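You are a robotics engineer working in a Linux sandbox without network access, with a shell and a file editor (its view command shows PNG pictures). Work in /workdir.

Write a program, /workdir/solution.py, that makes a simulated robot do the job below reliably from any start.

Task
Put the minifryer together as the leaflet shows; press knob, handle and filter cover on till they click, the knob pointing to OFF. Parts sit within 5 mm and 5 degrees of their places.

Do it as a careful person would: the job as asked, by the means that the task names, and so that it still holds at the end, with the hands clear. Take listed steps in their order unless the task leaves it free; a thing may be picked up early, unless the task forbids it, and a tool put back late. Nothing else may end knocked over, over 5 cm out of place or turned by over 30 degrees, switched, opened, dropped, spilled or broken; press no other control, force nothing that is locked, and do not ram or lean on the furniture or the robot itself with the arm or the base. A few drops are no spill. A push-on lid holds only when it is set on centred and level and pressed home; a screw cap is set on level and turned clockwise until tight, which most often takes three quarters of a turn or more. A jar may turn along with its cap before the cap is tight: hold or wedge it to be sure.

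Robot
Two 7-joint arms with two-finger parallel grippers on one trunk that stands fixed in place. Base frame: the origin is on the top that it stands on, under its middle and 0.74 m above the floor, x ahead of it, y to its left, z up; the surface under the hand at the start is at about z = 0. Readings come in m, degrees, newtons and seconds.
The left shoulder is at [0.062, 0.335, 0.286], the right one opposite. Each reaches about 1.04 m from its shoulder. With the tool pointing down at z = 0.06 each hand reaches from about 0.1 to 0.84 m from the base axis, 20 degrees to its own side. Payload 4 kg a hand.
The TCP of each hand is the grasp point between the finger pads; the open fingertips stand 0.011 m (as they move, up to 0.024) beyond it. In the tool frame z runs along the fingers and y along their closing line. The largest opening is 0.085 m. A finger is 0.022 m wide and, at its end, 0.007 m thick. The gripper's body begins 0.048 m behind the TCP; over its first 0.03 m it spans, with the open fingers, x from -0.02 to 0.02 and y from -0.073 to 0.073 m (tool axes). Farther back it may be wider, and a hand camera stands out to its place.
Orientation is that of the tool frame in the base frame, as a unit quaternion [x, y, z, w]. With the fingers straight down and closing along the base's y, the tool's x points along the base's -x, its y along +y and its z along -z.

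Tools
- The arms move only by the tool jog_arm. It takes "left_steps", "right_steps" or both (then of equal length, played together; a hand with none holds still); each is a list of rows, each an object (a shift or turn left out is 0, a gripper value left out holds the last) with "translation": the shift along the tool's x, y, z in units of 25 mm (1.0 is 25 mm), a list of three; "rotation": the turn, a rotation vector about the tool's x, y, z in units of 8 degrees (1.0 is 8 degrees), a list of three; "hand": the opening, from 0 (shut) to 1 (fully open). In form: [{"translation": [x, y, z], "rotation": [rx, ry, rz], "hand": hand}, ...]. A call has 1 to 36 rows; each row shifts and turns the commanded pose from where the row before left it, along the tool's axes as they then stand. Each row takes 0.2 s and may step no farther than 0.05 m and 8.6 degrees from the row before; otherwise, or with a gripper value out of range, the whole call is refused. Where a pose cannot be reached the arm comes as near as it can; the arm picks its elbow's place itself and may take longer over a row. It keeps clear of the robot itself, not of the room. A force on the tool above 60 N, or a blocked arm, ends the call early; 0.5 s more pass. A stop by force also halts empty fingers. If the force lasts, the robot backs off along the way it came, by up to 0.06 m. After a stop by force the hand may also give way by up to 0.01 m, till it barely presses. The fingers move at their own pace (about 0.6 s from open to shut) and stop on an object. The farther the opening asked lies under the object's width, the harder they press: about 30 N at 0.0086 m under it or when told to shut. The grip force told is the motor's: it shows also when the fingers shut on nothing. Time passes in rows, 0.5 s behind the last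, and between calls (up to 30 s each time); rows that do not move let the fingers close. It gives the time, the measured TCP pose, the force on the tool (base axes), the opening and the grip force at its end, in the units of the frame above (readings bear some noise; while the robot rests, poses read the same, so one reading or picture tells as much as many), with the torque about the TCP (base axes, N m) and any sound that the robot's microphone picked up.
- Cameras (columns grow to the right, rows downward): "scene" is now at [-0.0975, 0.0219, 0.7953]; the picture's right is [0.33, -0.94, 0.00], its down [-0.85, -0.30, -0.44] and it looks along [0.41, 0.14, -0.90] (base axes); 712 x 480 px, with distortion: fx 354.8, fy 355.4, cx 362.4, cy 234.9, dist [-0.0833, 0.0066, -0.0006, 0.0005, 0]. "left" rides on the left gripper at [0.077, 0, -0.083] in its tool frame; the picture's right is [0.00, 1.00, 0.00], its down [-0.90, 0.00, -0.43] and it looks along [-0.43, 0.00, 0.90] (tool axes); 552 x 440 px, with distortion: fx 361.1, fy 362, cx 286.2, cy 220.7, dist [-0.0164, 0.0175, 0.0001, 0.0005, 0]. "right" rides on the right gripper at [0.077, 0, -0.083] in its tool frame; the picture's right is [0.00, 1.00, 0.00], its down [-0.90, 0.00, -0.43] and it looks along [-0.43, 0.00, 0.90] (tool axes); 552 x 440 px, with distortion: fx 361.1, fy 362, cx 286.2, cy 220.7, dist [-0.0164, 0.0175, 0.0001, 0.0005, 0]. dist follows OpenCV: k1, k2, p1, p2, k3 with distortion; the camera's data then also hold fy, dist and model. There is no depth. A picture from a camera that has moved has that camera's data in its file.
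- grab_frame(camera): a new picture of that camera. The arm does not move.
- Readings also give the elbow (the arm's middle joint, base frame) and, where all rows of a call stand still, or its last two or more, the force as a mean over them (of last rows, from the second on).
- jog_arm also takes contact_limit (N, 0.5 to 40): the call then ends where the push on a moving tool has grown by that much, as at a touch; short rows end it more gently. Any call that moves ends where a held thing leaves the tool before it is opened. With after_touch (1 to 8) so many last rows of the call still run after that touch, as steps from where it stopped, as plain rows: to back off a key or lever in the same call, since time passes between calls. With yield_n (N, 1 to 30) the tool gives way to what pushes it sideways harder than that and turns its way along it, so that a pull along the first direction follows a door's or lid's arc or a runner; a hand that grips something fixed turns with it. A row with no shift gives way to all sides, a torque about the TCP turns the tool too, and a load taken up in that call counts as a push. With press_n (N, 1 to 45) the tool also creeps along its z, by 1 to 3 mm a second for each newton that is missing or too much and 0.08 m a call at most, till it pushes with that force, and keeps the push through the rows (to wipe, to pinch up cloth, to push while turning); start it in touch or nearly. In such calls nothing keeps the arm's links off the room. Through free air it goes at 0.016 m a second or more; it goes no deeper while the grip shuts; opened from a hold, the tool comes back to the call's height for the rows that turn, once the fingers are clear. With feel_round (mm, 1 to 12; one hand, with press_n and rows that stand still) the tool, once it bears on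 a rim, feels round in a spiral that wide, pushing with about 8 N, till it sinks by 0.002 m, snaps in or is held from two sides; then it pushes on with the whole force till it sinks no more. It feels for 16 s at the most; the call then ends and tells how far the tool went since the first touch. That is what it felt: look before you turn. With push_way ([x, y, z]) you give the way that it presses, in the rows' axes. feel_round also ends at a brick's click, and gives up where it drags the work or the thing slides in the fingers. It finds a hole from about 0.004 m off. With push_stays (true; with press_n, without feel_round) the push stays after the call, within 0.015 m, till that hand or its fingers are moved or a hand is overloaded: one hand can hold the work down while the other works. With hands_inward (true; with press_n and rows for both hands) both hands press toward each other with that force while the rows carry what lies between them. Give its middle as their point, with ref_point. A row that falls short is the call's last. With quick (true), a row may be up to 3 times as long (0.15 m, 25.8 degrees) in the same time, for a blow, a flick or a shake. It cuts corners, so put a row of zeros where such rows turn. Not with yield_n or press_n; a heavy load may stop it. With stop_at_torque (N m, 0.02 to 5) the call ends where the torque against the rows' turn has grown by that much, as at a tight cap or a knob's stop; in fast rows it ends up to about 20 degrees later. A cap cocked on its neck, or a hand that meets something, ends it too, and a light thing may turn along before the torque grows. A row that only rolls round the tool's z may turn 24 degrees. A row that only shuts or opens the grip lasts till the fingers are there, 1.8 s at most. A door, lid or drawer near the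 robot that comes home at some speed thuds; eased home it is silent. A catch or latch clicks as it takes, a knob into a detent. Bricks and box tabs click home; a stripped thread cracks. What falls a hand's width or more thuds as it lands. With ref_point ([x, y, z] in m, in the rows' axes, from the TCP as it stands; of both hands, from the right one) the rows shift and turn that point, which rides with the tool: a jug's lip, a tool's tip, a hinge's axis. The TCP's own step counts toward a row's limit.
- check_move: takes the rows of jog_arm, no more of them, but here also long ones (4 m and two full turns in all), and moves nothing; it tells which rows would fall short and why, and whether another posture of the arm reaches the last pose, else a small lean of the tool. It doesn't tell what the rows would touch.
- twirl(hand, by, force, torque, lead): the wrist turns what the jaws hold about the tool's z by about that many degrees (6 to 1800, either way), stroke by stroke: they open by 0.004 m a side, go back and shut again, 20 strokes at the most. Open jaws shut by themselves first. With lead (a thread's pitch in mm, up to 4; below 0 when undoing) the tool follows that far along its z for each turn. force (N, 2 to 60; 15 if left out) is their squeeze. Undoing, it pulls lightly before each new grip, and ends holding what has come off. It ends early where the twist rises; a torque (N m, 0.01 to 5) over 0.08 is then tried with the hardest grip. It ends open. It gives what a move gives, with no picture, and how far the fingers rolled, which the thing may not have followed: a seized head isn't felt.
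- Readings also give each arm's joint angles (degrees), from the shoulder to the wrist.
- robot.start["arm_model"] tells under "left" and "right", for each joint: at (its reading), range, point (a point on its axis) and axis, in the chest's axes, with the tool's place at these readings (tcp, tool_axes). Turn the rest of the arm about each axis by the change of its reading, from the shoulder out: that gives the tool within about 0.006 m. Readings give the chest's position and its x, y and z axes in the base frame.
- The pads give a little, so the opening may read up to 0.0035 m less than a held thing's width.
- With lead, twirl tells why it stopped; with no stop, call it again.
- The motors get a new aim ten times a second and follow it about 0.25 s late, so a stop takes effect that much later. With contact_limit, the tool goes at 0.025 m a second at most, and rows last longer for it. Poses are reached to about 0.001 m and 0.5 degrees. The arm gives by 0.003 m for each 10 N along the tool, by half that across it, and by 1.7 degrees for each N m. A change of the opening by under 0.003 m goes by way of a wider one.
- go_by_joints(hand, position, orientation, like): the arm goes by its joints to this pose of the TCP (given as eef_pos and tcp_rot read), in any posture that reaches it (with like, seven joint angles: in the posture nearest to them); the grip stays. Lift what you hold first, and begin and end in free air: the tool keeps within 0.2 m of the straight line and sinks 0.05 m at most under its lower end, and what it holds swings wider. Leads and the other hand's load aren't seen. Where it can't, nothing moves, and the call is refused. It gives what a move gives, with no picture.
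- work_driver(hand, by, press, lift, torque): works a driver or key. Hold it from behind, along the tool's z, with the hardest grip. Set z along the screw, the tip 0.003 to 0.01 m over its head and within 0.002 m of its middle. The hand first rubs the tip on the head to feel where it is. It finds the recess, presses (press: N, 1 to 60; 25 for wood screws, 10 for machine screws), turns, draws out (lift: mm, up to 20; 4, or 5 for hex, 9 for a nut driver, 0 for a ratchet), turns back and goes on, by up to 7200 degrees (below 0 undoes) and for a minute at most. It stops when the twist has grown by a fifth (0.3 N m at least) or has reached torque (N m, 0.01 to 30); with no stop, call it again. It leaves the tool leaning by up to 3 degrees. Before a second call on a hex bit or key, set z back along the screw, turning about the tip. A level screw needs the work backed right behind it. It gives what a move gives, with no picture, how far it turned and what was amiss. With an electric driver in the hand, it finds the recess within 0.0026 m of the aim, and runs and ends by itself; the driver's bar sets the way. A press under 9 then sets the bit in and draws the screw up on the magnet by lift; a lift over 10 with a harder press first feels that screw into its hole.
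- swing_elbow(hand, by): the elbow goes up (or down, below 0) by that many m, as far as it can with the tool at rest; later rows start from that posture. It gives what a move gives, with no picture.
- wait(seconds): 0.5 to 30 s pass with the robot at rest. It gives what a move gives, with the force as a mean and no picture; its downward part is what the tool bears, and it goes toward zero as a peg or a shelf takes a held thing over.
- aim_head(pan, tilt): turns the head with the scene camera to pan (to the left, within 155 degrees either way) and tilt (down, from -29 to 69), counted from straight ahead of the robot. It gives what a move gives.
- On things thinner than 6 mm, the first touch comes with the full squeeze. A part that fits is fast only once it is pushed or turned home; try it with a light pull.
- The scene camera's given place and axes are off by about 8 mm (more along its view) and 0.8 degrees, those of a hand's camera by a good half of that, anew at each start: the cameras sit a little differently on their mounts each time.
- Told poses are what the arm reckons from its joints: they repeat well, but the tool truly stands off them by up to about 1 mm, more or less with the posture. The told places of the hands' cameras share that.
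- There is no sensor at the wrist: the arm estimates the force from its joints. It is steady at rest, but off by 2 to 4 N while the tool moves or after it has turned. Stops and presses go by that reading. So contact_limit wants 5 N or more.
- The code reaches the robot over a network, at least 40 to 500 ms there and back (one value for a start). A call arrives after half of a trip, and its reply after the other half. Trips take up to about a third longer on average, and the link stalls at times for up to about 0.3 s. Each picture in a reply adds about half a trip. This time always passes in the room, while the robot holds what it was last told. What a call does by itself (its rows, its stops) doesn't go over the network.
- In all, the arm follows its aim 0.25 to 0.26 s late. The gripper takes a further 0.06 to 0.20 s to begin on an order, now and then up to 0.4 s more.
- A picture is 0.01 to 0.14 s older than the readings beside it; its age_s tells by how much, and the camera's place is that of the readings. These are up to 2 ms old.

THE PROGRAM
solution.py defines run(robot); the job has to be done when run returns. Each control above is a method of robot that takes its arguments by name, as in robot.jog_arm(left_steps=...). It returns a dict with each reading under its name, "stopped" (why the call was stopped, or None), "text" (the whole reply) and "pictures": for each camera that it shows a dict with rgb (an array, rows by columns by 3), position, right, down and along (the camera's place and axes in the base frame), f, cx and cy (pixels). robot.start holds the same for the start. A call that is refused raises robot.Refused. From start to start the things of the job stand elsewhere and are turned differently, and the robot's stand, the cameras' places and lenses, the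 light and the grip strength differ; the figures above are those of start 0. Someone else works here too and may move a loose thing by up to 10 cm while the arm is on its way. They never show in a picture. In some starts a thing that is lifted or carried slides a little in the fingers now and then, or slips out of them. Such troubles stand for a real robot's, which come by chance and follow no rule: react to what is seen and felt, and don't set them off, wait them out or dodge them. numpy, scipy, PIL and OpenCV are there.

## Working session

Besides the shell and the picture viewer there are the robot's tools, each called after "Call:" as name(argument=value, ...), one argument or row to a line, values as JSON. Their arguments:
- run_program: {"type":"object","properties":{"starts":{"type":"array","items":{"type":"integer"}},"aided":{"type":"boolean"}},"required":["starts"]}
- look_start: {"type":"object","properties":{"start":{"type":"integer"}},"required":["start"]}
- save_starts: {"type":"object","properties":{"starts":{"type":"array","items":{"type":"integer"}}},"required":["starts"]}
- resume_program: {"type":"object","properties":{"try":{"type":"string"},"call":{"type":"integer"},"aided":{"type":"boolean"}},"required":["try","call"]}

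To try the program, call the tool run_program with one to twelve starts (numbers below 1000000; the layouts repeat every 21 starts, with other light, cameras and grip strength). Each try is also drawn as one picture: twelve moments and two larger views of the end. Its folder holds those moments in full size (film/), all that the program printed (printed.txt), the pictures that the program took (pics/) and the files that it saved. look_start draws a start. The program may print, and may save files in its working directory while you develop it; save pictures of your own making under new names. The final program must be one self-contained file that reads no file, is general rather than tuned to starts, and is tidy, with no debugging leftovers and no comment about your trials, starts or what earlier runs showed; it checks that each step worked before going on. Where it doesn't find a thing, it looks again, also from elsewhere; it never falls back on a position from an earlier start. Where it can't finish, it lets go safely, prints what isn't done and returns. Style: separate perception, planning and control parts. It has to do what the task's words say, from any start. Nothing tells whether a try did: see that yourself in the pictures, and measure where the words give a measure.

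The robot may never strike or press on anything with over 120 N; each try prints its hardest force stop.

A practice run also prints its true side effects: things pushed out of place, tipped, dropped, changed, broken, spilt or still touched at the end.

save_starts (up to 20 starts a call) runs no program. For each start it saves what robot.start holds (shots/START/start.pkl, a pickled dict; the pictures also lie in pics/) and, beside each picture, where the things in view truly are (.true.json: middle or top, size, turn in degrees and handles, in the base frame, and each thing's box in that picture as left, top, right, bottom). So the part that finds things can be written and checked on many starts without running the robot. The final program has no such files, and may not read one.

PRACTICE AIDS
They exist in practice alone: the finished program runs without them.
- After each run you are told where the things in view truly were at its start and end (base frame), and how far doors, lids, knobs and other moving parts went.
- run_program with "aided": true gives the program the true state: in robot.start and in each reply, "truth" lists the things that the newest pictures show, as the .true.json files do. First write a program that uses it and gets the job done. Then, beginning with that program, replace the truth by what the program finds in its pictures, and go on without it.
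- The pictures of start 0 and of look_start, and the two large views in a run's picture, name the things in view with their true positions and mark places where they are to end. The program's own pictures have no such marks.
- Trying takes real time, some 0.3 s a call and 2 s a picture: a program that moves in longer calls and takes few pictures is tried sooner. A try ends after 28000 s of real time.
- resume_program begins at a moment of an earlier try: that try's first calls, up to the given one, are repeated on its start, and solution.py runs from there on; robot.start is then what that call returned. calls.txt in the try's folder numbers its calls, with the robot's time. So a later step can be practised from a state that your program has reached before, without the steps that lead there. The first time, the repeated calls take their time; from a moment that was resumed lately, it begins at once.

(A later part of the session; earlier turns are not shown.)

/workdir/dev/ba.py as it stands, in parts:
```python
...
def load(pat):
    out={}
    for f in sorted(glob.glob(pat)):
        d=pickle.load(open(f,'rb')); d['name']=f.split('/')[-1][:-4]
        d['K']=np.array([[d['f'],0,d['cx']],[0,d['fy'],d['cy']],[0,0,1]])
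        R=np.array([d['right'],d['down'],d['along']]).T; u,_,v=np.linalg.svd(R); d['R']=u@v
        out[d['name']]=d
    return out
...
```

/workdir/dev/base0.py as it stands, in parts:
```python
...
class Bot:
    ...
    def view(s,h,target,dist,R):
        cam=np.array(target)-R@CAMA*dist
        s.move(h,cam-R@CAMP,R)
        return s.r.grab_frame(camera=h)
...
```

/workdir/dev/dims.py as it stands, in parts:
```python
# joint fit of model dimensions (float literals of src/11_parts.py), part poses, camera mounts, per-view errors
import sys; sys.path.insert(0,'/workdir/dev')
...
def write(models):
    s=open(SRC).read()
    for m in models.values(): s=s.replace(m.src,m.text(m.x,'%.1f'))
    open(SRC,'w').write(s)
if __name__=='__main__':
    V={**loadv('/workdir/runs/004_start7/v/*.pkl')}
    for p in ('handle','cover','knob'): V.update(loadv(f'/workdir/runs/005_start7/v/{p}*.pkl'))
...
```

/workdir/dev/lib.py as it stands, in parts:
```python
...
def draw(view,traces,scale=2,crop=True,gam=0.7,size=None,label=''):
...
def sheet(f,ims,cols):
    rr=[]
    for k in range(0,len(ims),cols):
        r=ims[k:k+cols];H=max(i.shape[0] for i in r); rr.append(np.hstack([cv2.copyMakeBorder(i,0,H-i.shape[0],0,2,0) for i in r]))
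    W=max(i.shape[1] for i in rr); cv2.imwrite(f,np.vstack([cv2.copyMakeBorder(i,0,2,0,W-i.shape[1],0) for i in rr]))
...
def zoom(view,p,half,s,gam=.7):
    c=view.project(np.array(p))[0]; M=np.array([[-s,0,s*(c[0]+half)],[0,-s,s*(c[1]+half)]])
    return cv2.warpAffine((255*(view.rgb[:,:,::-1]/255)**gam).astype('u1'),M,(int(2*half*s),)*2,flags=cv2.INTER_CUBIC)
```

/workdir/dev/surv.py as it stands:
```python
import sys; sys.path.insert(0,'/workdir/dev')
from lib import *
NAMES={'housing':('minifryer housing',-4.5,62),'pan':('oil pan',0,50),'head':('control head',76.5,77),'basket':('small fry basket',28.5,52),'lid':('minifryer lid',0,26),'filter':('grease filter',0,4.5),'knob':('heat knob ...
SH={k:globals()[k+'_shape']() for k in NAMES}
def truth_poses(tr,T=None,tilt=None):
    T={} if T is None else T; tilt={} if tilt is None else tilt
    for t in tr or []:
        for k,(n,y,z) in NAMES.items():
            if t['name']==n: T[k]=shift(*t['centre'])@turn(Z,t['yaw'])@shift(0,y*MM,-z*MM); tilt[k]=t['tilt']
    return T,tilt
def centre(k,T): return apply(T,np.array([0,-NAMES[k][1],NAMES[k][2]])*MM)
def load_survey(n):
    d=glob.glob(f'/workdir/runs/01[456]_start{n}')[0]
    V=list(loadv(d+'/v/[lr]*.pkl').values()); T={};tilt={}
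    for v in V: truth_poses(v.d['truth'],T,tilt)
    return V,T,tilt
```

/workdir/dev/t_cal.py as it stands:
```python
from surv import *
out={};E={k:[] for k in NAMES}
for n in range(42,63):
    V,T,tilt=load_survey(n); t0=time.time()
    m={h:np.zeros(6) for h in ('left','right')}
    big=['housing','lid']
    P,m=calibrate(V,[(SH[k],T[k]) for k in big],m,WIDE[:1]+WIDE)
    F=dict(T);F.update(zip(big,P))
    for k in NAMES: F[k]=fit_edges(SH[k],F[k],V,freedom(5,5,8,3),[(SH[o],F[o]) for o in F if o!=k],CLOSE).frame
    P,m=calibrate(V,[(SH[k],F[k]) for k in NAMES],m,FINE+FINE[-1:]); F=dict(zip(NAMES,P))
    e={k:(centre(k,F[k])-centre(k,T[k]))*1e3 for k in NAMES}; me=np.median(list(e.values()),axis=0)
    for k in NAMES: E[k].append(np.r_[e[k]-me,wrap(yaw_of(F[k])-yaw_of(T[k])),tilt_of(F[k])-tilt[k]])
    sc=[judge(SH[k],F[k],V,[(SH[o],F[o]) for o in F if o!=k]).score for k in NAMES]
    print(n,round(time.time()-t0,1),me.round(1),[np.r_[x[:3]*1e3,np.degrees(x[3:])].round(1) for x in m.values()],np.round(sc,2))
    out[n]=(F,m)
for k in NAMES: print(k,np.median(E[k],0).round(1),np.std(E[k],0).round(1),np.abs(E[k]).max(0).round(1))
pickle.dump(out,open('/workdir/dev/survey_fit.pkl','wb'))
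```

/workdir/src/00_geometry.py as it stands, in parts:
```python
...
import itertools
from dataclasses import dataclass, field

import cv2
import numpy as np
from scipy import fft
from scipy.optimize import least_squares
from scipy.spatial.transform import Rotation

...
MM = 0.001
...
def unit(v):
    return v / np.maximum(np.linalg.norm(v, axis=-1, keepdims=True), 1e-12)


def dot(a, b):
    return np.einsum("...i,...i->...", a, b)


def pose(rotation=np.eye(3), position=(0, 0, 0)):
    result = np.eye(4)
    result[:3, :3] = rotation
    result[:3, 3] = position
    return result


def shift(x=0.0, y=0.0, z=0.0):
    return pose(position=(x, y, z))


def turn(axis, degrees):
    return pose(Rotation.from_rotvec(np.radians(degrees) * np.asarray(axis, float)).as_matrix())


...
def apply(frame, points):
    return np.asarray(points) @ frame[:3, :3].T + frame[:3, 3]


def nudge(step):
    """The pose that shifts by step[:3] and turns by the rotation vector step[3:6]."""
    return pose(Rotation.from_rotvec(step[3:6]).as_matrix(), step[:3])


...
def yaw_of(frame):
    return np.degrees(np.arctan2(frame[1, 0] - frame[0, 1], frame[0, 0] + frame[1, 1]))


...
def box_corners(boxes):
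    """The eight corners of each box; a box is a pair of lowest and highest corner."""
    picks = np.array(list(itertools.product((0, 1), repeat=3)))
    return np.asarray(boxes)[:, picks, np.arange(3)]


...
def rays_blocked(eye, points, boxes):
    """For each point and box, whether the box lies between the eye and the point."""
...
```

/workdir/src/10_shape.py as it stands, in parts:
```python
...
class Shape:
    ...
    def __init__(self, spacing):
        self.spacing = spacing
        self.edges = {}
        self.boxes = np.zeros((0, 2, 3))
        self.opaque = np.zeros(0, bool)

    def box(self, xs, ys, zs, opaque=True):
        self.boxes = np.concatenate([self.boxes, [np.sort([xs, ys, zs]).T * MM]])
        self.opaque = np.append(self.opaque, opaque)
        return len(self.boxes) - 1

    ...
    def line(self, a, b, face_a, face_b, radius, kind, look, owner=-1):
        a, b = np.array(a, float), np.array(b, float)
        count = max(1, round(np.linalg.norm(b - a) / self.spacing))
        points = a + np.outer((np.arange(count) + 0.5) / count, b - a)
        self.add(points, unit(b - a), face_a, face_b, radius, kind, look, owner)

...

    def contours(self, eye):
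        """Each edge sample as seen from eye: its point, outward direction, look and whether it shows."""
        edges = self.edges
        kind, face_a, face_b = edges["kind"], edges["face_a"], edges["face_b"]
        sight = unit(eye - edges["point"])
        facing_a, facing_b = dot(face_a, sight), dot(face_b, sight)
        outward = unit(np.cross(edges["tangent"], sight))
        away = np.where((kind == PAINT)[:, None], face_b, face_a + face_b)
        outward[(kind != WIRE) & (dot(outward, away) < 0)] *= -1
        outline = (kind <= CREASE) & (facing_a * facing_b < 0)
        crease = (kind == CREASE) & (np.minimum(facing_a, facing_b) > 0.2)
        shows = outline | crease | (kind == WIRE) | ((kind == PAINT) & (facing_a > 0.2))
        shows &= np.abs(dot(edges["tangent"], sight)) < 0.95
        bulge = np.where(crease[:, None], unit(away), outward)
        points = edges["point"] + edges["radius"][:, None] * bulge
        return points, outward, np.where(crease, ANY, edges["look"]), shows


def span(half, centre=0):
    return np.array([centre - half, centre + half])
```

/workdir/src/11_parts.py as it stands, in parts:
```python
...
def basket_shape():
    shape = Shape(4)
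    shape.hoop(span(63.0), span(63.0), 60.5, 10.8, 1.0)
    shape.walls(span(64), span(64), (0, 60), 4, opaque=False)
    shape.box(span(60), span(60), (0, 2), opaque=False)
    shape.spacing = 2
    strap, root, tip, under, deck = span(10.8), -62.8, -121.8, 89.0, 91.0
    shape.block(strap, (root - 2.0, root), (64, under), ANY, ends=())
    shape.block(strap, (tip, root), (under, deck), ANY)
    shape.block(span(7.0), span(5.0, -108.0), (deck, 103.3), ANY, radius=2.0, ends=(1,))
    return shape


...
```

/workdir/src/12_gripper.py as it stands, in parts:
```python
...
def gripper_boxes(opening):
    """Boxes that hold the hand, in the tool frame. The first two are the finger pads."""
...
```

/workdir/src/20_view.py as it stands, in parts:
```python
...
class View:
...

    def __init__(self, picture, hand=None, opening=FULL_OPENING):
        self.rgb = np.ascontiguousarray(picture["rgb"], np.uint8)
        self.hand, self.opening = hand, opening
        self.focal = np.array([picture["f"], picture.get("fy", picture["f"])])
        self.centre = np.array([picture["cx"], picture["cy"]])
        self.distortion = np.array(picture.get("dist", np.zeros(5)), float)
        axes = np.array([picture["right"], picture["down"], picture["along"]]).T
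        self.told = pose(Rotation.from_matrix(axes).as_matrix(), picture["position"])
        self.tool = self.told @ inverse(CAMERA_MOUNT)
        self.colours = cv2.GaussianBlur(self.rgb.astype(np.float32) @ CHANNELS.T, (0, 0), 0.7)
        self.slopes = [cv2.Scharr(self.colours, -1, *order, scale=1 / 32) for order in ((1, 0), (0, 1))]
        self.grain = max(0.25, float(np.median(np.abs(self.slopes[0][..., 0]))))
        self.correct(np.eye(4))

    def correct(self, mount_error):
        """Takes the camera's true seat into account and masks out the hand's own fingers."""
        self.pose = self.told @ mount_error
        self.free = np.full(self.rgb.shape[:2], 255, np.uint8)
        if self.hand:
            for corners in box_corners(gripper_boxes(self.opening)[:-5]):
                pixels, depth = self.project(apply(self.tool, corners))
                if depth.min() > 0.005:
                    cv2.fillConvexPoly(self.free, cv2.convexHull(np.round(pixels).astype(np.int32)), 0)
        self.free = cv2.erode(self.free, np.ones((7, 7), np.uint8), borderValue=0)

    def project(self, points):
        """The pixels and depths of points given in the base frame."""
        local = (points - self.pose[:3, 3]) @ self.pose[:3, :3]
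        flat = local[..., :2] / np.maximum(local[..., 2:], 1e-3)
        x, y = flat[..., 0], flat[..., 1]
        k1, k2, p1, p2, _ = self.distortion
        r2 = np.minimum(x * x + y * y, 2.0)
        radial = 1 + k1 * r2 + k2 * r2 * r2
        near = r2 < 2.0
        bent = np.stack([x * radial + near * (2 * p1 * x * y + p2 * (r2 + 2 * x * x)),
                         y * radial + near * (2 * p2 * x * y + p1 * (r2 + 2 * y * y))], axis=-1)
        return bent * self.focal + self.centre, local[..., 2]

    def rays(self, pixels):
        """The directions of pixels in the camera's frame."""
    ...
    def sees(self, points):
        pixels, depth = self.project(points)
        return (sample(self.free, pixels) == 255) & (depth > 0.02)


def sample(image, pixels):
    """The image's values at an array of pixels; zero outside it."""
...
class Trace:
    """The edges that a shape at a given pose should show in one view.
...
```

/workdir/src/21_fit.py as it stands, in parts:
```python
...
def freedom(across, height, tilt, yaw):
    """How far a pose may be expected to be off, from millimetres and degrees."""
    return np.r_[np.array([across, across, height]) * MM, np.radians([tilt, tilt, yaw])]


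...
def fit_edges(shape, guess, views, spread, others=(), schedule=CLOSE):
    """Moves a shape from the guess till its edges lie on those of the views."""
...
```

```bash
cd /workdir && python - <<'EOF'
s=open('src/20_view.py').read()
old=s[s.index("        self.correct(np.eye(4))"):s.index("    def project")]
new='''        self.correct(np.eye(4))

    def correct(self, mount_error):
        """Takes the camera's true seat into account and masks out the hand's own fingers."""
        self.pose = self.told @ mount_error
        fingers = self.silhouette(gripper_boxes(self.opening)[:-5], self.tool)
        self.free = cv2.erode(255 - fingers, np.ones((7, 7), np.uint8), borderValue=0)

    def silhouette(self, boxes, frame):
        mask = np.zeros(self.rgb.shape[:2], np.uint8)
        for pixels, depth in zip(*self.project(apply(frame, box_corners(boxes)))):
            if depth.min() > 0.005:
                cv2.fillConvexPoly(mask, cv2.convexHull(np.round(pixels).astype(np.int32)), 255)
        return mask

    @cached_property
    def edges(self):
        """The pixels on edges, their rays, the rays one pixel on along each edge, and their qualities."""
        strongest = np.argmax(self.slopes[0] ** 2 + self.slopes[1] ** 2, axis=2)[..., None]
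        dx, dy = (np.take_along_axis(slope, strongest, axis=2)[..., 0] for slope in self.slopes)
        floor = 2 * self.grain + 0.01 * self.colours[..., 0]
        rows, columns = np.nonzero(cv2.Canny(*(np.int16(100 * d / floor) for d in (dx, dy)), 60, 120, L2gradient=True))
        pixels, along = np.c_[columns, rows], np.c_[dy[rows, columns], -dx[rows, columns]]
        quality = dot(along, along) / (dot(along, along) + floor[rows, columns] ** 2)
        return pixels, self.rays(pixels), self.rays(pixels + unit(along)), quality

'''
s=s.replace(old,new).replace("hand=None, opening=FULL_OPENING","hand, opening")
open('src/20_view.py','w').write(s)
s=open('src/00_geometry.py').read()
s=s.replace("from dataclasses import dataclass, field\n","from dataclasses import dataclass, field\nfrom functools import cached_property, lru_cache\n").replace("from scipy import fft\nfrom scipy.optimize import least_squares\n","")
open('src/00_geometry.py','w').write(s)
EOF
cat > src/23_find.py <<'EOF'
TABLE = np.array([[-0.03, -0.8], [0.72, 0.85]])  # where things are looked for: lowest and highest x, y
BINS = 12  # edge directions told apart


def edge_map(view, keep, height, corner, size, cell):
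    """For each direction, a plan of where the view shows such an edge, taken to lie at this height."""
    _, *rays, quality = (values[keep] for values in view.edges)
    eye, rays = view.pose[:3, 3], [ray @ view.pose[:3, :3].T for ray in rays]
    here, ahead = (eye[:2] + ray[:, :2] * (height - eye[2]) / np.minimum(ray[:, 2:], -1e-3) for ray in rays)
    cells = np.round((here - corner) / cell).astype(int)
    inside = np.all((cells >= 0) & (cells < size), axis=1)
    direction = np.arctan2(*(ahead - here)[inside].T[::-1]) / np.pi * BINS
    maps = np.zeros((BINS, *size), np.uint8)
    for rounding in (np.floor, np.ceil):
        maps[(rounding(direction).astype(int) % BINS, *cells[inside].T)] = 100 * quality[inside]
    maps = np.array([cv2.dilate(layer, None) for layer in maps])
    maps = np.array([np.maximum(layer, cv2.dilate(layer, None) // 2) for layer in maps], np.int16)
    return maps - (maps.sum(axis=0, dtype=np.int16) // BINS)


def propose(shape, view, others, count=3):
    """Upright poses on the table at which the shape's level edges agree best with one view."""
    cell = 4 * MM if np.ptp(shape.bounds, axis=0).max() > 0.12 else 2 * MM
    points, directions = shape.plan
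    heights = np.round(points[:, 2] / (2 * cell)) * 2 * cell
    pad = int(np.linalg.norm(points[:, :2], axis=1).max() / cell) + 2
    grid = np.stack(np.meshgrid(*(np.arange(*ends, 0.02) for ends in TABLE.T), [0.05]), axis=-1).reshape(-1, 3)
    seen = grid[view.sees(grid) & (np.linalg.norm(grid - view.pose[:3, 3], axis=1) < 0.8), :2]
    covered = np.max([255 - view.free] + [view.silhouette(other.boxes, place) for other, place in others], axis=0)
    keep = sample(cv2.dilate(covered, None, iterations=2), view.edges[0]) == 0
    if not len(seen) or not keep.any():
        return []
    corner = seen.min(axis=0) - 0.02
    rows, columns = size = ((np.ptp(seen, axis=0) + 0.04) / cell).astype(int)
    maps = {z: edge_map(view, keep, z + 4 * MM, corner - pad * cell, size + 2 * pad, cell) for z in set(heights)}
    best, best_yaw = np.zeros(size, np.int16), np.zeros(size, np.float32)
    for yaw in np.linspace(0, 360, 2 * pad + 12, endpoint=False):
        offsets = np.round(apply(turn(Z, yaw), points)[:, :2] / cell).astype(int) + pad
        layers = np.round((directions + yaw) / 180 * BINS).astype(int) % BINS
        total = np.zeros(size, np.int16)
        for (x, y), layer, z in zip(offsets, layers, heights):
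            total += maps[z][layer, x:x + rows, y:y + columns]
        best_yaw[total > best] = yaw
        best = np.maximum(best, total)
    found = []
    for _ in range(count):
        x, y = np.unravel_index(best.argmax(), size)
        frame = shift(*(corner + cell * np.array([x, y])), 4 * MM) @ turn(Z, best_yaw[x, y])
        found.append(Fit(frame, best[x, y] / 100 / len(points), len(points)))
        best[max(x - 8, 0):x + 9, max(y - 8, 0):y + 9] = 0
    return found


EOF
python - <<'EOF'
s=open('/workdir/src/10_shape.py').read()
s=s.replace('''    def contours(self, eye):''','''    @cached_property
    def plan(self):
        """Some 70 points on the level edges that face upward, and their directions in degrees."""
        points, tangent = self.contours(10 * Z)[0], self.edges["tangent"]
        hidden = rays_blocked(10 * Z, points + 6 * MM * Z, self.boxes[self.opaque] + span(4 * MM)[:, None] * (X + Y))
        index = np.flatnonzero((self.edges["face_a"][:, 2] > 0.9) & (np.abs(tangent[:, 2]) < 0.1) & ~hidden.any(axis=1))
        picked, distance = [index[0]], np.inf
        for _ in range(min(len(index), 70) - 1):
            distance = np.minimum(distance, np.linalg.norm(points[index] - points[picked[-1]], axis=1))
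            picked.append(index[distance.argmax()])
        return points[picked], np.degrees(np.arctan2(tangent[picked, 1], tangent[picked, 0]))

    def contours(self, eye):''')
open('/workdir/src/10_shape.py','w').write(s)
EOF
cat > dev/t_prop.py <<'EOF'
from surv import *
GT=pickle.load(open('/workdir/dev/survey_fit.pkl','rb'))
order=['lid','housing','pan','head','basket','handle','cover','filter','knob']
print(order)
for n in range(42,63,int(sys.argv[1])):
    V,T,tilt=load_survey(n); F,m=GT[n]; t0=time.time(); line=''
    for j,k in enumerate(order):
        if j==2:
            for v in V: v.correct(nudge(m[v.hand]))
        oth=[(SH[o],F[o]) for o in order[:j]]
        c=sorted([f for v in V for f in propose(SH[k],v,oth)],key=lambda f:-f.score)
        per={'knob':1,'pan':180,'cover':180,'filter':180}.get(k,360)
        ok=[np.linalg.norm(centre(k,f.frame)-centre(k,F[k]))<.02 and abs((yaw_of(f.frame)-yaw_of(F[k])+per/2)%per-per/2)<12 for f in c]
        far=[np.linalg.norm(centre(k,f.frame)-centre(k,F[k]))>.02 for f in c]
        line+=' | %2d %d %.2f/%.2f'%(np.argmax(ok) if any(ok) else -1,sum(ok),c[np.argmax(ok)].score,c[np.argmax(far)].score)
    print(n,round(time.time()-t0),line)
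EOF
cd dev && python t_prop.py 1
```

```text
['lid', 'housing', 'pan', 'head', 'basket', 'handle', 'cover', 'filter', 'knob']
42 6  |  0 6 0.56/0.41 |  0 4 0.43/0.42 |  0 2 0.59/0.41 |  0 2 0.42/0.38 | 18 2 0.29/0.42 |  0 5 0.71/0.60 |  0 9 0.57/0.40 |  0 2 0.65/0.57 |  0 4 0.56/0.44
43 6  |  0 4 0.62/0.39 |  0 6 0.50/0.35 |  2 4 0.43/0.48 |  0 2 0.41/0.34 | 11 2 0.30/0.41 |  0 5 0.71/0.59 |  0 6 0.60/0.44 |  0 4 0.67/0.54 |  0 3 0.53/0.43
44 7  |  0 6 0.61/0.37 |  0 4 0.51/0.43 |  0 2 0.68/0.47 |  0 4 0.41/0.36 | -1 0 0.39/0.39 |  0 4 0.68/0.58 |  0 7 0.58/0.43 |  0 2 0.66/0.55 |  0 5 0.59/0.43Traceback (most recent call last):
  File "/workdir/dev/t_prop.py", line 11, in <module>
    c=sorted([f for v in V for f in propose(SH[k],v,oth)],key=lambda f:-f.score)
                                    ~~~~~~~^^^^^^^^^^^^^
  File "/workdir/src/23_find.py", line 30, in propose
    keep = sample(cv2.dilate(covered, None, iterations=2), view.edges[0]) == 0
           ~~~~~~^^^^^^^^^^^^^^^^^^^^^^^^^^^^^^^^^^^^^^^^^^^^^^^^^^^^^^^^
  File "/workdir/src/20_view.py", line 80, in sample
    values = cv2.remap(image, grid if grid.ndim == 3 else grid[None], None, cv2.INTER_LINEAR)
cv2.error: OpenCV(4.12.0) /io/opencv/modules/imgproc/src/imgwarp.cpp:1713: error: (-215:Assertion failed) dst.cols < SHRT_MAX && dst.rows < SHRT_MAX && src.cols < SHRT_MAX && src.rows < SHRT_MAX in function 'remap'
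```

```bash
cd /workdir && sed -i 's/keep = sample(cv2.dilate(covered, None, iterations=2), view.edges\[0\]) == 0/keep = cv2.dilate(covered, None, iterations=2).T[tuple(view.edges[0].T)] == 0/' src/23_find.py && cd dev && cat > /tmp/t.py <<'EOF'
import sys; sys.path.insert(0,'/workdir/dev')
from surv import *
GT=pickle.load(open('/workdir/dev/survey_fit.pkl','rb'))
ims=[]
for n in (42,43,44,45,46,48,52,53):
    V,T,tilt=load_survey(n); F,m=GT[n]
    for v in V: v.correct(nudge(m[v.hand]))
    for v in sorted(V,key=lambda v:-len(Trace(v,SH['basket'],F['basket']).index)*(v.hand=='left'))[:2]:
        c=centre('basket',F['basket']); ims.append(zoom(v,c,100,1.2,1))
        v.rgb=v.rgb*0; e=v.edges; v.rgb[e[0][:,1],e[0][:,0]]=(255*e[3])[:,None]; ims.append(zoom(v,c,100,1.2,1))
sheet('/tmp/a.png',ims,8)
EOF
python /tmp/t.py
```

```text
(no output)
```

View /tmp/a.png

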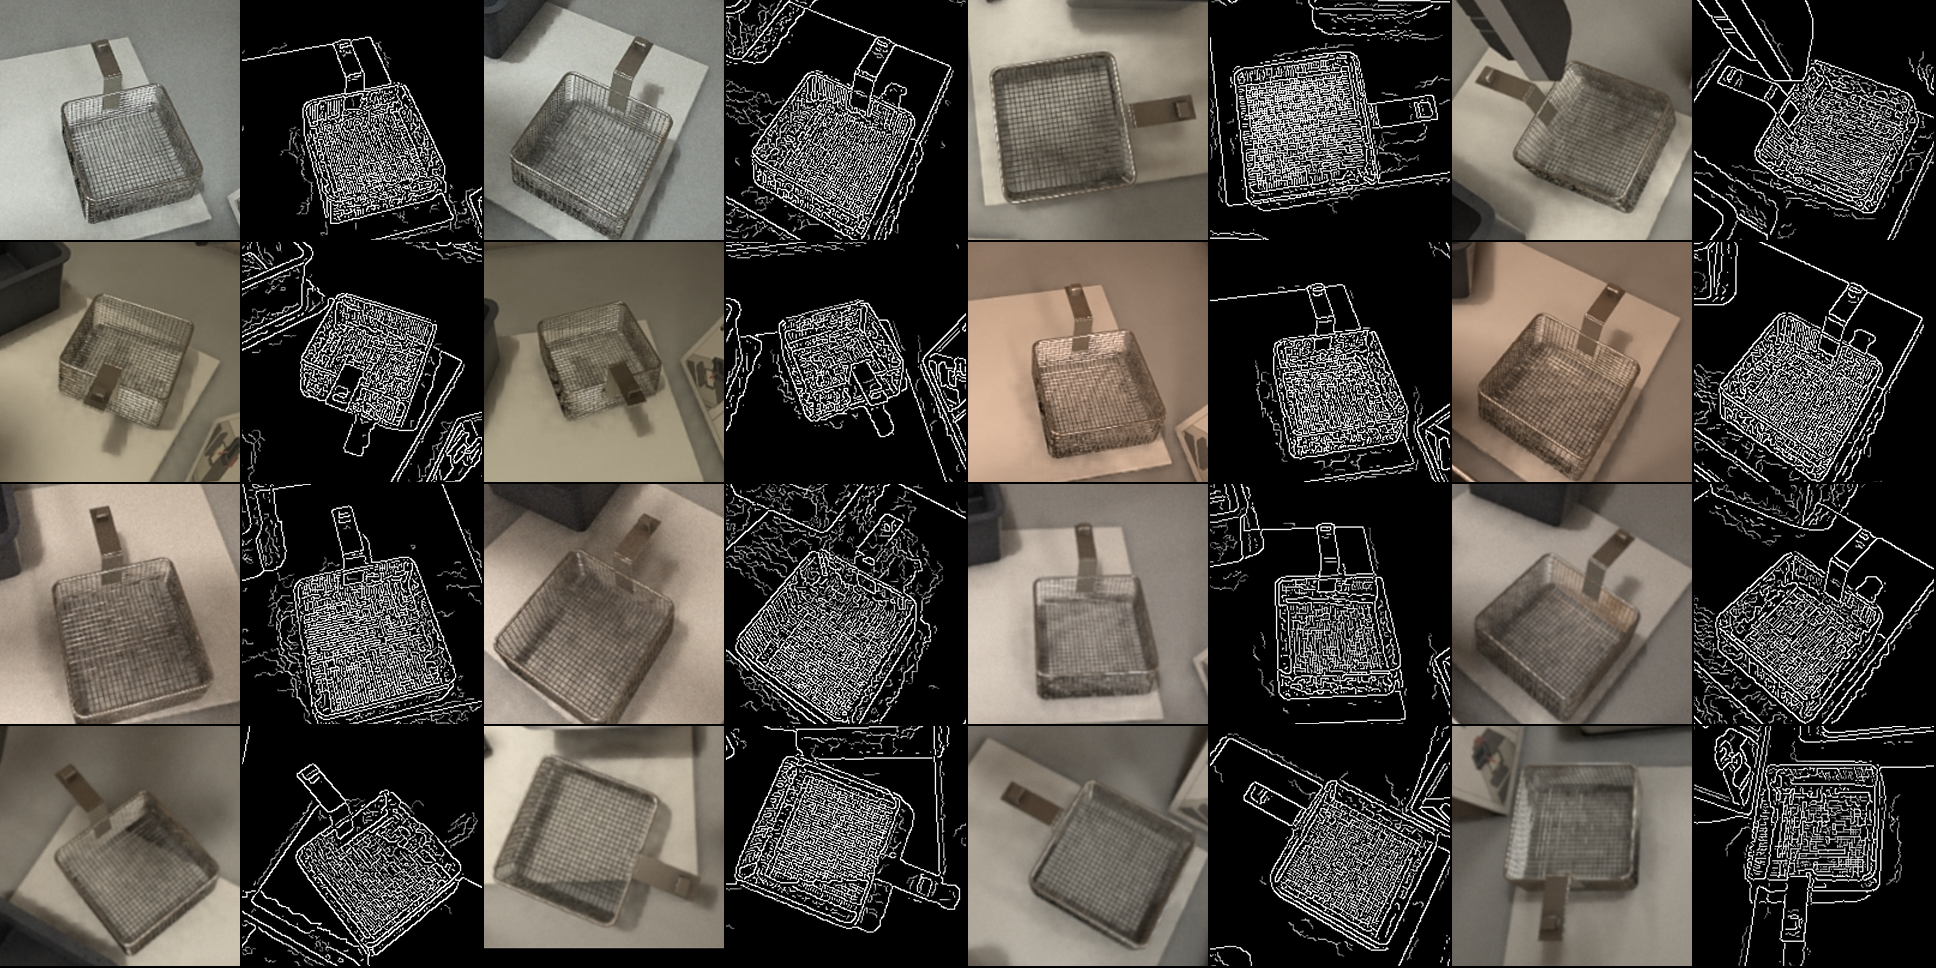

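```bash
cd /workdir && python - <<'EOF'
s=open('src/10_shape.py').read()
s=s.replace("        self.opaque = np.zeros(0, bool)\n","        self.opaque = np.zeros(0, bool)\n        self.mesh = np.zeros((0, 3))  # points amid a dense field of edges\n",1)
open('src/10_shape.py','w').write(s)
s=open('src/11_parts.py').read()
s=s.replace("    shape.box(span(60), span(60), (0, 2), opaque=False)\n","    shape.box(span(60), span(60), (0, 2), opaque=False)\n    shape.mesh = np.array(list(itertools.product(range(-54, 55, 27), range(-54, 55, 27), (8, 56)))) * MM\n",1)
open('src/11_parts.py','w').write(s)
s=open('src/23_find.py').read()
s=s.replace("    return maps - (maps.sum(axis=0, dtype=np.int16) // BINS)\n","    clutter = maps.sum(axis=0, dtype=np.int16) // BINS\n    return np.concatenate([maps - clutter, [np.minimum(clutter, 60) - 40]])\n")
s=s.replace("    points, directions = shape.plan\n","    outline, directions = shape.plan\n    points = np.concatenate([outline, shape.mesh])\n")
s=s.replace("        layers = np.round((directions + yaw) / 180 * BINS).astype(int) % BINS\n","        layers = list(np.round((directions + yaw) / 180 * BINS).astype(int) % BINS) + [BINS] * len(shape.mesh)\n")
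s=s.replace("best[x, y] / 100 / len(points), len(points))","best[x, y] / 100 / len(outline), len(outline))")
open('src/23_find.py','w').write(s)
EOF
cd dev && python t_prop.py 1
```

```text
['lid', 'housing', 'pan', 'head', 'basket', 'handle', 'cover', 'filter', 'knob']
42 9  |  0 6 0.56/0.41 |  0 4 0.43/0.42 |  0 2 0.59/0.41 |  0 2 0.42/0.38 |  0 3 0.43/0.34 |  0 5 0.71/0.60 |  0 9 0.57/0.40 |  0 2 0.65/0.57 |  0 4 0.56/0.44
43 7  |  0 4 0.62/0.39 |  0 6 0.50/0.35 |  2 4 0.43/0.48 |  0 2 0.41/0.34 |  0 5 0.43/0.36 |  0 5 0.71/0.59 |  0 6 0.60/0.44 |  0 4 0.67/0.54 |  0 3 0.53/0.43
44 7  |  0 6 0.61/0.37 |  0 4 0.51/0.43 |  0 2 0.68/0.47 |  0 4 0.41/0.36 |  0 2 0.39/0.33 |  0 4 0.68/0.58 |  0 7 0.58/0.43 |  0 2 0.66/0.55 |  0 5 0.59/0.43
45 7  |  0 6 0.60/0.39 |  0 4 0.48/0.32 |  0 1 0.59/0.40 |  0 3 0.38/0.35 |  0 4 0.41/0.37 |  0 4 0.65/0.59 |  0 5 0.58/0.45 |  0 4 0.71/0.53 |  0 5 0.58/0.48
46 11  |  0 6 0.56/0.36 |  0 3 0.41/0.33 |  0 2 0.48/0.39 |  0 5 0.52/0.39 |  0 4 0.43/0.34 |  0 5 0.70/0.60 |  0 8 0.57/0.41 |  0 4 0.60/0.55 |  0 5 0.62/0.42
47 11  |  0 6 0.56/0.35 |  0 4 0.49/0.42 |  0 2 0.62/0.41 |  0 5 0.49/0.33 |  1 2 0.35/0.35 |  0 4 0.67/0.58 |  0 6 0.55/0.47 |  0 4 0.73/0.60 |  0 4 0.57/0.44
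48 12  |  0 6 0.56/0.38 |  0 4 0.45/0.33 |  0 2 0.64/0.45 |  0 2 0.38/0.33 |  0 3 0.50/0.41 |  0 5 0.71/0.60 |  0 7 0.58/0.40 |  0 2 0.68/0.52 |  0 6 0.59/0.43
49 15  |  0 6 0.56/0.38 |  0 4 0.44/0.37 |  0 2 0.58/0.37 |  0 5 0.41/0.34 |  0 4 0.40/0.32 |  0 5 0.64/0.58 |  0 5 0.58/0.43 |  0 5 0.70/0.55 |  0 5 0.59/0.44
50 17  |  0 6 0.57/0.39 |  0 4 0.51/0.40 |  0 2 0.60/0.44 |  0 5 0.43/0.35 |  0 3 0.39/0.37 |  0 4 0.68/0.58 |  0 5 0.62/0.44 |  0 5 0.70/0.67 |  0 5 0.62/0.42
51 14  |  0 6 0.59/0.43 |  0 4 0.46/0.40 |  0 2 0.68/0.44 |  0 4 0.51/0.37 |  0 3 0.45/0.37 |  0 6 0.67/0.59 |  0 10 0.58/0.39 |  0 5 0.72/0.55 |  0 5 0.58/0.43
52 15  |  0 5 0.57/0.37 |  0 4 0.48/0.37 |  0 4 0.60/0.42 |  0 5 0.55/0.36 |  0 4 0.44/0.34 |  0 6 0.69/0.57 |  0 7 0.59/0.43 |  0 5 0.69/0.52 |  0 3 0.50/0.43
53 12  |  0 5 0.50/0.38 |  0 5 0.41/0.36 |  0 2 0.59/0.43 |  4 1 0.27/0.36 |  0 3 0.49/0.41 |  0 4 0.66/0.56 |  0 10 0.53/0.38 |  0 2 0.66/0.50 |  0 5 0.56/0.42
54 13  |  0 6 0.57/0.37 |  0 4 0.48/0.40 |  0 2 0.64/0.37 |  0 4 0.41/0.34 |  0 3 0.43/0.35 |  0 4 0.72/0.58 |  0 10 0.54/0.36 |  0 4 0.67/0.53 |  0 5 0.54/0.43
55 13  |  0 6 0.55/0.33 |  0 4 0.42/0.37 |  0 2 0.59/0.41 |  0 2 0.40/0.30 |  0 3 0.43/0.37 |  0 4 0.67/0.55 |  0 6 0.57/0.38 |  0 2 0.67/0.52 |  0 5 0.58/0.43
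56 10  |  0 6 0.60/0.41 |  0 4 0.49/0.42 |  0 2 0.64/0.41 |  0 5 0.40/0.36 |  0 3 0.41/0.37 |  0 4 0.70/0.59 |  0 7 0.60/0.42 |  0 4 0.65/0.55 |  0 5 0.58/0.44
57 11  |  0 5 0.54/0.36 |  0 4 0.42/0.39 |  0 2 0.55/0.41 |  0 5 0.43/0.34 |  0 3 0.44/0.33 |  0 5 0.71/0.59 |  0 6 0.60/0.42 |  0 6 0.75/0.53 |  0 5 0.56/0.47
58 9  |  0 6 0.55/0.34 |  0 4 0.48/0.42 |  0 2 0.66/0.42 |  0 3 0.45/0.35 |  0 3 0.45/0.36 |  0 3 0.71/0.57 |  0 11 0.60/0.42 |  0 4 0.72/0.54 |  0 5 0.61/0.44
59 8  |  0 6 0.58/0.42 |  0 4 0.47/0.42 |  0 2 0.62/0.39 |  0 7 0.50/0.37 |  0 3 0.42/0.39 |  0 3 0.64/0.59 |  0 8 0.60/0.45 |  0 4 0.70/0.55 |  0 2 0.58/0.44
60 7  |  0 6 0.59/0.42 |  0 4 0.48/0.44 |  0 2 0.67/0.44 |  0 3 0.46/0.34 |  0 3 0.46/0.36 |  0 2 0.67/0.59 |  0 9 0.54/0.39 |  0 5 0.70/0.67 |  0 4 0.59/0.43
61 9  |  0 6 0.62/0.37 |  0 4 0.52/0.43 |  1 2 0.52/0.42 |  0 5 0.50/0.35 |  0 2 0.42/0.37 |  0 3 0.72/0.59 |  0 6 0.58/0.41 |  0 4 0.71/0.61 |  0 5 0.61/0.47
62 9  |  0 5 0.58/0.40 |  0 4 0.50/0.41 |  0 3 0.53/0.43 |  0 4 0.46/0.33 |  0 4 0.39/0.33 |  0 4 0.68/0.55 |  0 8 0.57/0.46 |  0 5 0.65/0.55 |  0 5 0.58/0.44
```

```bash
cd /workdir/dev && cat > t_find.py <<'EOF'
from surv import *
GT=pickle.load(open('/workdir/dev/survey_fit.pkl','rb'))
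order=['lid','housing','pan','head','basket','cover','handle','knob','filter']
print(order); ims=[]
for n in range(42,63,int(sys.argv[1])):
    V,T,tilt=load_survey(n); F,m=GT[n]; t0=time.time(); line=''
    for v in V: v.correct(nudge(m[v.hand]))
    for j,k in enumerate(order):
        oth=[(SH[o],F[o]) for o in order[:j]]
        c=sorted([(f,v) for v in V for f in propose(SH[k],v,oth)],key=lambda f:-f[0].score)[:12]
        c=[fit_edges(SH[k],f.frame,V,freedom(4,4,5,5),oth,CLOSE) for f,v in c]
        per={'knob':1,'pan':180,'cover':180,'filter':180}.get(k,360)
        ok=[f.score for f in c if np.linalg.norm(centre(k,f.frame)-centre(k,F[k]))<.004 and abs((yaw_of(f.frame)-yaw_of(F[k])+per/2)%per-per/2)<4]
        bad=max([f for f in c if f.score not in ok],key=lambda f:f.score)
        line+=' | %d %.2f/%.2f%s'%(len(ok),max(ok+[0]),bad.score,'n' if np.linalg.norm(centre(k,bad.frame)-centre(k,F[k]))<.02 else ' ')
        if bad.score>max(ok+[0])-.1 and line[-1]!='n':
            v=max(V,key=lambda v:len(Trace(v,SH[k],bad.frame,oth).index)); ims.append(draw(v,[Trace(v,SH[k],bad.frame,oth)],size=200,label=f'{n} {k}'))
    print(n,round(time.time()-t0),line)
if ims: sheet('/tmp/a.png',ims,8)
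EOF
python t_find.py 1
```

```text
['lid', 'housing', 'pan', 'head', 'basket', 'cover', 'handle', 'knob', 'filter']
42 19  | 6 0.88/0.33  | 4 0.72/0.25  | 2 0.74/0.22  | 1 0.68/0.33n | 3 0.61/0.37  | 4 0.81/0.53n | 4 0.93/0.80n | 3 0.70/0.11  | 2 0.69/0.45 
43 18  | 4 0.88/0.31  | 6 0.78/0.30  | 2 0.78/0.31  | 2 0.64/0.18  | 4 0.62/0.37  | 5 0.87/0.58n | 4 0.91/0.73n | 3 0.63/0.04  | 4 0.67/0.49 
44 17  | 6 0.89/0.31  | 4 0.73/0.26  | 2 0.80/0.19  | 2 0.65/0.35n | 2 0.61/0.33  | 4 0.88/0.55n | 4 0.95/0.78n | 5 0.79/0.07  | 2 0.75/0.44 
45 20  | 6 0.82/0.31  | 4 0.69/0.16  | 1 0.75/0.50n | 3 0.64/0.18  | 2 0.61/0.41n | 4 0.81/0.53n | 4 0.92/0.77n | 5 0.65/0.14  | 4 0.68/0.41 
46 22  | 5 0.87/0.36  | 3 0.72/0.21  | 2 0.71/0.28  | 5 0.62/0.35n | 4 0.60/0.38  | 4 0.86/0.59n | 5 0.92/0.76n | 5 0.73/0.04  | 4 0.77/0.42 
47 26  | 6 0.88/0.37  | 4 0.73/0.30  | 2 0.84/0.25  | 4 0.67/0.29  | 2 0.59/0.33  | 3 0.82/0.58n | 3 0.90/0.74n | 4 0.67/0.17  | 4 0.77/0.42 
48 22  | 6 0.90/0.37  | 4 0.75/0.27  | 2 0.65/0.23  | 1 0.67/0.20n | 3 0.58/0.42n | 5 0.88/0.60n | 4 0.94/0.80n | 6 0.71/0.08  | 2 0.74/0.45 
49 15  | 5 0.87/0.35  | 4 0.74/0.21  | 2 0.72/0.25  | 4 0.65/0.18  | 3 0.62/0.43n | 3 0.89/0.56n | 3 0.95/0.78n | 4 0.70/0.15  | 5 0.75/0.44 
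50 15  | 6 0.89/0.35  | 4 0.73/0.24  | 2 0.76/0.27  | 3 0.63/0.33n | 3 0.61/0.43n | 4 0.85/0.56n | 3 0.86/0.72n | 5 0.71/0.06  | 5 0.76/0.45 
51 14  | 6 0.88/0.36  | 4 0.71/0.26  | 2 0.75/0.21  | 4 0.62/0.18  | 3 0.60/0.37  | 4 0.86/0.59n | 5 0.82/0.63n | 5 0.71/0.13  | 4 0.72/0.44 
52 14  | 5 0.85/0.35  | 4 0.72/0.28  | 4 0.79/0.32  | 5 0.70/0.38n | 4 0.58/0.51  | 5 0.84/0.56n | 6 0.82/0.64n | 2 0.70/0.06  | 5 0.77/0.41 
53 14  | 5 0.84/0.36  | 4 0.66/0.26  | 1 0.72/0.50n | 1 0.63/0.31  | 3 0.62/0.44  | 5 0.79/0.49n | 3 0.95/0.84n | 5 0.69/0.04  | 2 0.69/0.48 
54 14  | 6 0.86/0.32  | 4 0.73/0.32  | 2 0.80/0.28  | 3 0.65/0.48n | 3 0.61/0.34  | 5 0.85/0.64n | 3 0.92/0.72n | 5 0.61/0.11  | 4 0.75/0.44 
55 20  | 6 0.88/0.33  | 4 0.72/0.29  | 2 0.71/0.22  | 2 0.63/0.19  | 3 0.62/0.35  | 3 0.86/0.53n | 3 0.90/0.72n | 5 0.73/0.06  | 2 0.77/0.43 
56 15  | 6 0.91/0.37  | 4 0.72/0.27  | 2 0.81/0.27  | 3 0.64/0.27n | 3 0.64/0.47n | 4 0.88/0.56n | 3 0.89/0.73n | 5 0.79/0.06  | 4 0.69/0.46 
57 16  | 5 0.82/0.29  | 3 0.74/0.22  | 2 0.69/0.19  | 3 0.62/0.27n | 3 0.60/0.40n | 5 0.86/0.63n | 3 0.87/0.70n | 5 0.67/0.06  | 6 0.67/0.40 
58 17  | 4 0.85/0.23  | 4 0.74/0.23  | 2 0.69/0.24  | 2 0.66/0.27  | 3 0.58/0.40  | 5 0.85/0.59n | 3 0.93/0.74n | 5 0.76/0.05  | 4 0.70/0.40 
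59 18  | 6 0.90/0.35  | 4 0.72/0.27  | 2 0.78/0.24  | 4 0.64/0.39n | 3 0.63/0.40  | 4 0.91/0.63n | 2 0.75/0.61n | 2 0.75/0.09  | 4 0.74/0.43 
60 17  | 6 0.88/0.39  | 4 0.73/0.26  | 2 0.73/0.29  | 3 0.65/0.33  | 3 0.61/0.34  | 5 0.84/0.56n | 2 0.96/0.74n | 4 0.58/0.07  | 5 0.73/0.45 
61 21  | 6 0.87/0.33  | 4 0.70/0.26  | 2 0.80/0.57n | 5 0.63/0.19  | 3 0.63/0.35  | 3 0.85/0.51n | 3 0.94/0.77n | 5 0.72/0.10  | 4 0.71/0.40 
62 23  | 5 0.85/0.33  | 3 0.67/0.25  | 3 0.81/0.27  | 3 0.60/0.25n | 4 0.65/0.37  | 5 0.79/0.46n | 4 0.92/0.76n | 5 0.72/0.07  | 4 0.63/0.41 
```

```bash
cd /workdir/dev
cat > /tmp/t.py <<'EOF'
import sys; sys.path.insert(0,'/workdir/dev')
from surv import *
GT=pickle.load(open('/workdir/dev/survey_fit.pkl','rb'))
ims=[];S=300
def px(p): return np.round(np.c_[(.8-p[:,1])*S,(.78-p[:,0])*S]).astype(np.int32)
col=dict(housing=(90,90,90),pan=(60,30,0),head=(0,0,0),basket=(0,140,140),lid=(160,160,160),filter=(0,200,255),knob=(0,0,255),handle=(200,0,200),cover=(0,150,0))
for n in range(42,63):
    F,m=GT[n]; im=np.full((int(.85*S),int(1.56*S),3),255,'u1')
    d=glob.glob(f'/workdir/runs/01[456]_start{n}')[0]; tr={}
    for f in glob.glob(d+'/v/*.pkl'):
        for t in pickle.load(open(f,'rb'))['truth']: tr[t['name']]=t
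    for k,t in tr.items():
        if 'board' in k or 'leaflet' in k:
            if n<45: print(t)
            c=apply(shift(*t['centre'])@turn(Z,t['yaw']),box_corners([[-np.array(t['size'])/2,np.array(t['size'])/2]])[0]); cv2.polylines(im,[cv2.convexHull(px(c))],True,(255,180,120) if 'board' in k else (0,200,0))
    for k in F:
        for c in box_corners(SH[k].boxes): cv2.fillConvexPoly(im,cv2.convexHull(px(apply(F[k],c))),col[k])
    for p in px(np.array([[.06,.33],[.06,-.33],[0,0]])): cv2.circle(im,tuple(p.tolist()),int(.046*S),(255,0,0))
    cv2.putText(im,str(n%21),(3,15),0,.5,(0,0,0)); ims.append(im)
sheet('/tmp/a.png',ims,4)
EOF
python /tmp/t.py; grep -h -i "check" /workdir/runs/003_start4/printed.txt /workdir/runs/003_start4/calls.txt | head -5; head -c 1800 /workdir/runs/003_start4/printed.txt
```

```text
{'name': 'minifryer leaflet', 'centre': [0.65, 0.193, 0.133], 'size': [0.42, 0.193, 0.265], 'yaw': -89.0, 'tilt': 0, 'foot_top_z': [0.0, 0.265]}
{'name': 'blue prep board', 'centre': [0.365, -0.121, 0.004], 'size': [0.33, 0.34, 0.008], 'yaw': -90.0, 'tilt': 0, 'foot_top_z': [0.0, 0.008]}
{'name': 'blue prep board', 'centre': [0.34, -0.266, 0.004], 'size': [0.33, 0.34, 0.008], 'yaw': -86.0, 'tilt': 0, 'foot_top_z': [0.0, 0.008]}
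{'name': 'white prep board', 'centre': [0.333, 0.326, 0.004], 'size': [0.3, 0.34, 0.008], 'yaw': -82.0, 'tilt': 0, 'foot_top_z': [0.0, 0.008]}
{'name': 'minifryer leaflet', 'centre': [0.647, 0.028, 0.133], 'size': [0.42, 0.193, 0.265], 'yaw': -91.0, 'tilt': 0, 'foot_top_z': [0.0, 0.265]}
{'name': 'minifryer leaflet', 'centre': [0.65, 0.36, 0.133], 'size': [0.42, 0.193, 0.265], 'yaw': -90.0, 'tilt': 0, 'foot_top_z': [0.0, 0.265]}
{'name': 'blue prep board', 'centre': [0.365, -0.071, 0.004], 'size': [0.33, 0.34, 0.008], 'yaw': -90.0, 'tilt': 0, 'foot_top_z': [0.0, 0.008]}
/workdir/runs/003_start4 ['.link', 'solution.py', 'printed.txt', 'pics'] 2 ['Refused', 'start']
[{'name': 'minifryer housing', 'centre': [0.195, 0.13, 0.062], 'size': [0.172, 0.265, 0.124], 'yaw': 86.0, 'tilt': 0, 'foot_top_z': [0.0, 0.124]}, {'name': 'oil pan', 'centre': [0.2, 0.507, 0.058], 'size': [0.168, 0.178, 0.1], 'yaw': 97.0, 'tilt': 0, 'foot_top_z': [0.008, 0.108]}, {'name': 'control head', 'centre': [0.461, -0.311, 0.085], 'size': [0.117, 0.199, 0.156], 'yaw': -78.0, 'tilt': 0, 'foot_top_z': [0.007, 0.163]}, {'name': 'small fry basket', 'centre': [0.384, 0.371, 0.06], 'size': [0.13, 0.187, 0.104], 'yaw': -177.0, 'tilt': 0, 'foot_top_z': [0.008, 0.112]}, {'name': 'minifryer lid', 'centre': [0.435, -0.101, 0.034], 'size': [0.168, 0.178, 0.052], 'yaw': -90.0, 'tilt': 0, 'foot_top_z': [0.008, 0.06]}, {'name': 'grease filter', 'centre': [0.191, -0.218, 0.011], 'size': [0.057, 0.037, 0.009], 'yaw': 98.0, 'tilt': 18, 'foot_top_z': [0.0, 0.023]}, {'name': 'heat knob', 'centre': [0.266, -0.245, 0.019], 'size': [0.032, 0.032, 0.022], 'yaw': 160.0, 'tilt': 0, 'foot_top_z': [0.008, 0.03]}, {'name': 'basket handle', 'centre': [0.394, 0.141, 0.009], 'size': [0.026, 0.097, 0.018], 'yaw': 178.0, 'tilt': 0, 'foot_top_z':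 [0.0, 0.018]}, {'name': 'filter cover', 'centre': [0.232, -0.071, 0.015], 'size': [0.072, 0.052, 0.013], 'yaw': -36.0, 'tilt': 0, 'foot_top_z': [0.008, 0.021]}, {'name': 'blue prep board', 'centre': [0.365, -0.171, 0.004], 'size': [0.33, 0.34, 0.008], 'yaw': -90.0, 'tilt': 0, 'foot_top_z': [0.0, 0.008]}, {'name': 'minifryer leaflet', 'centre': [0.648, 0.125, 0.133], 'size': [0.42, 0.193, 0.265], 'yaw': -89.0, 'tilt': 0, 'foot_top_z': [0.0, 0.265]}]
right move [ 0.35 -0.45  0.4 ] err [-0.6 -0.7 -0.1] 0.32 [93.0, -39.3, 61.4, 91.1, 35.3, 106.4, 153.4] [] 1.5
t: 
```

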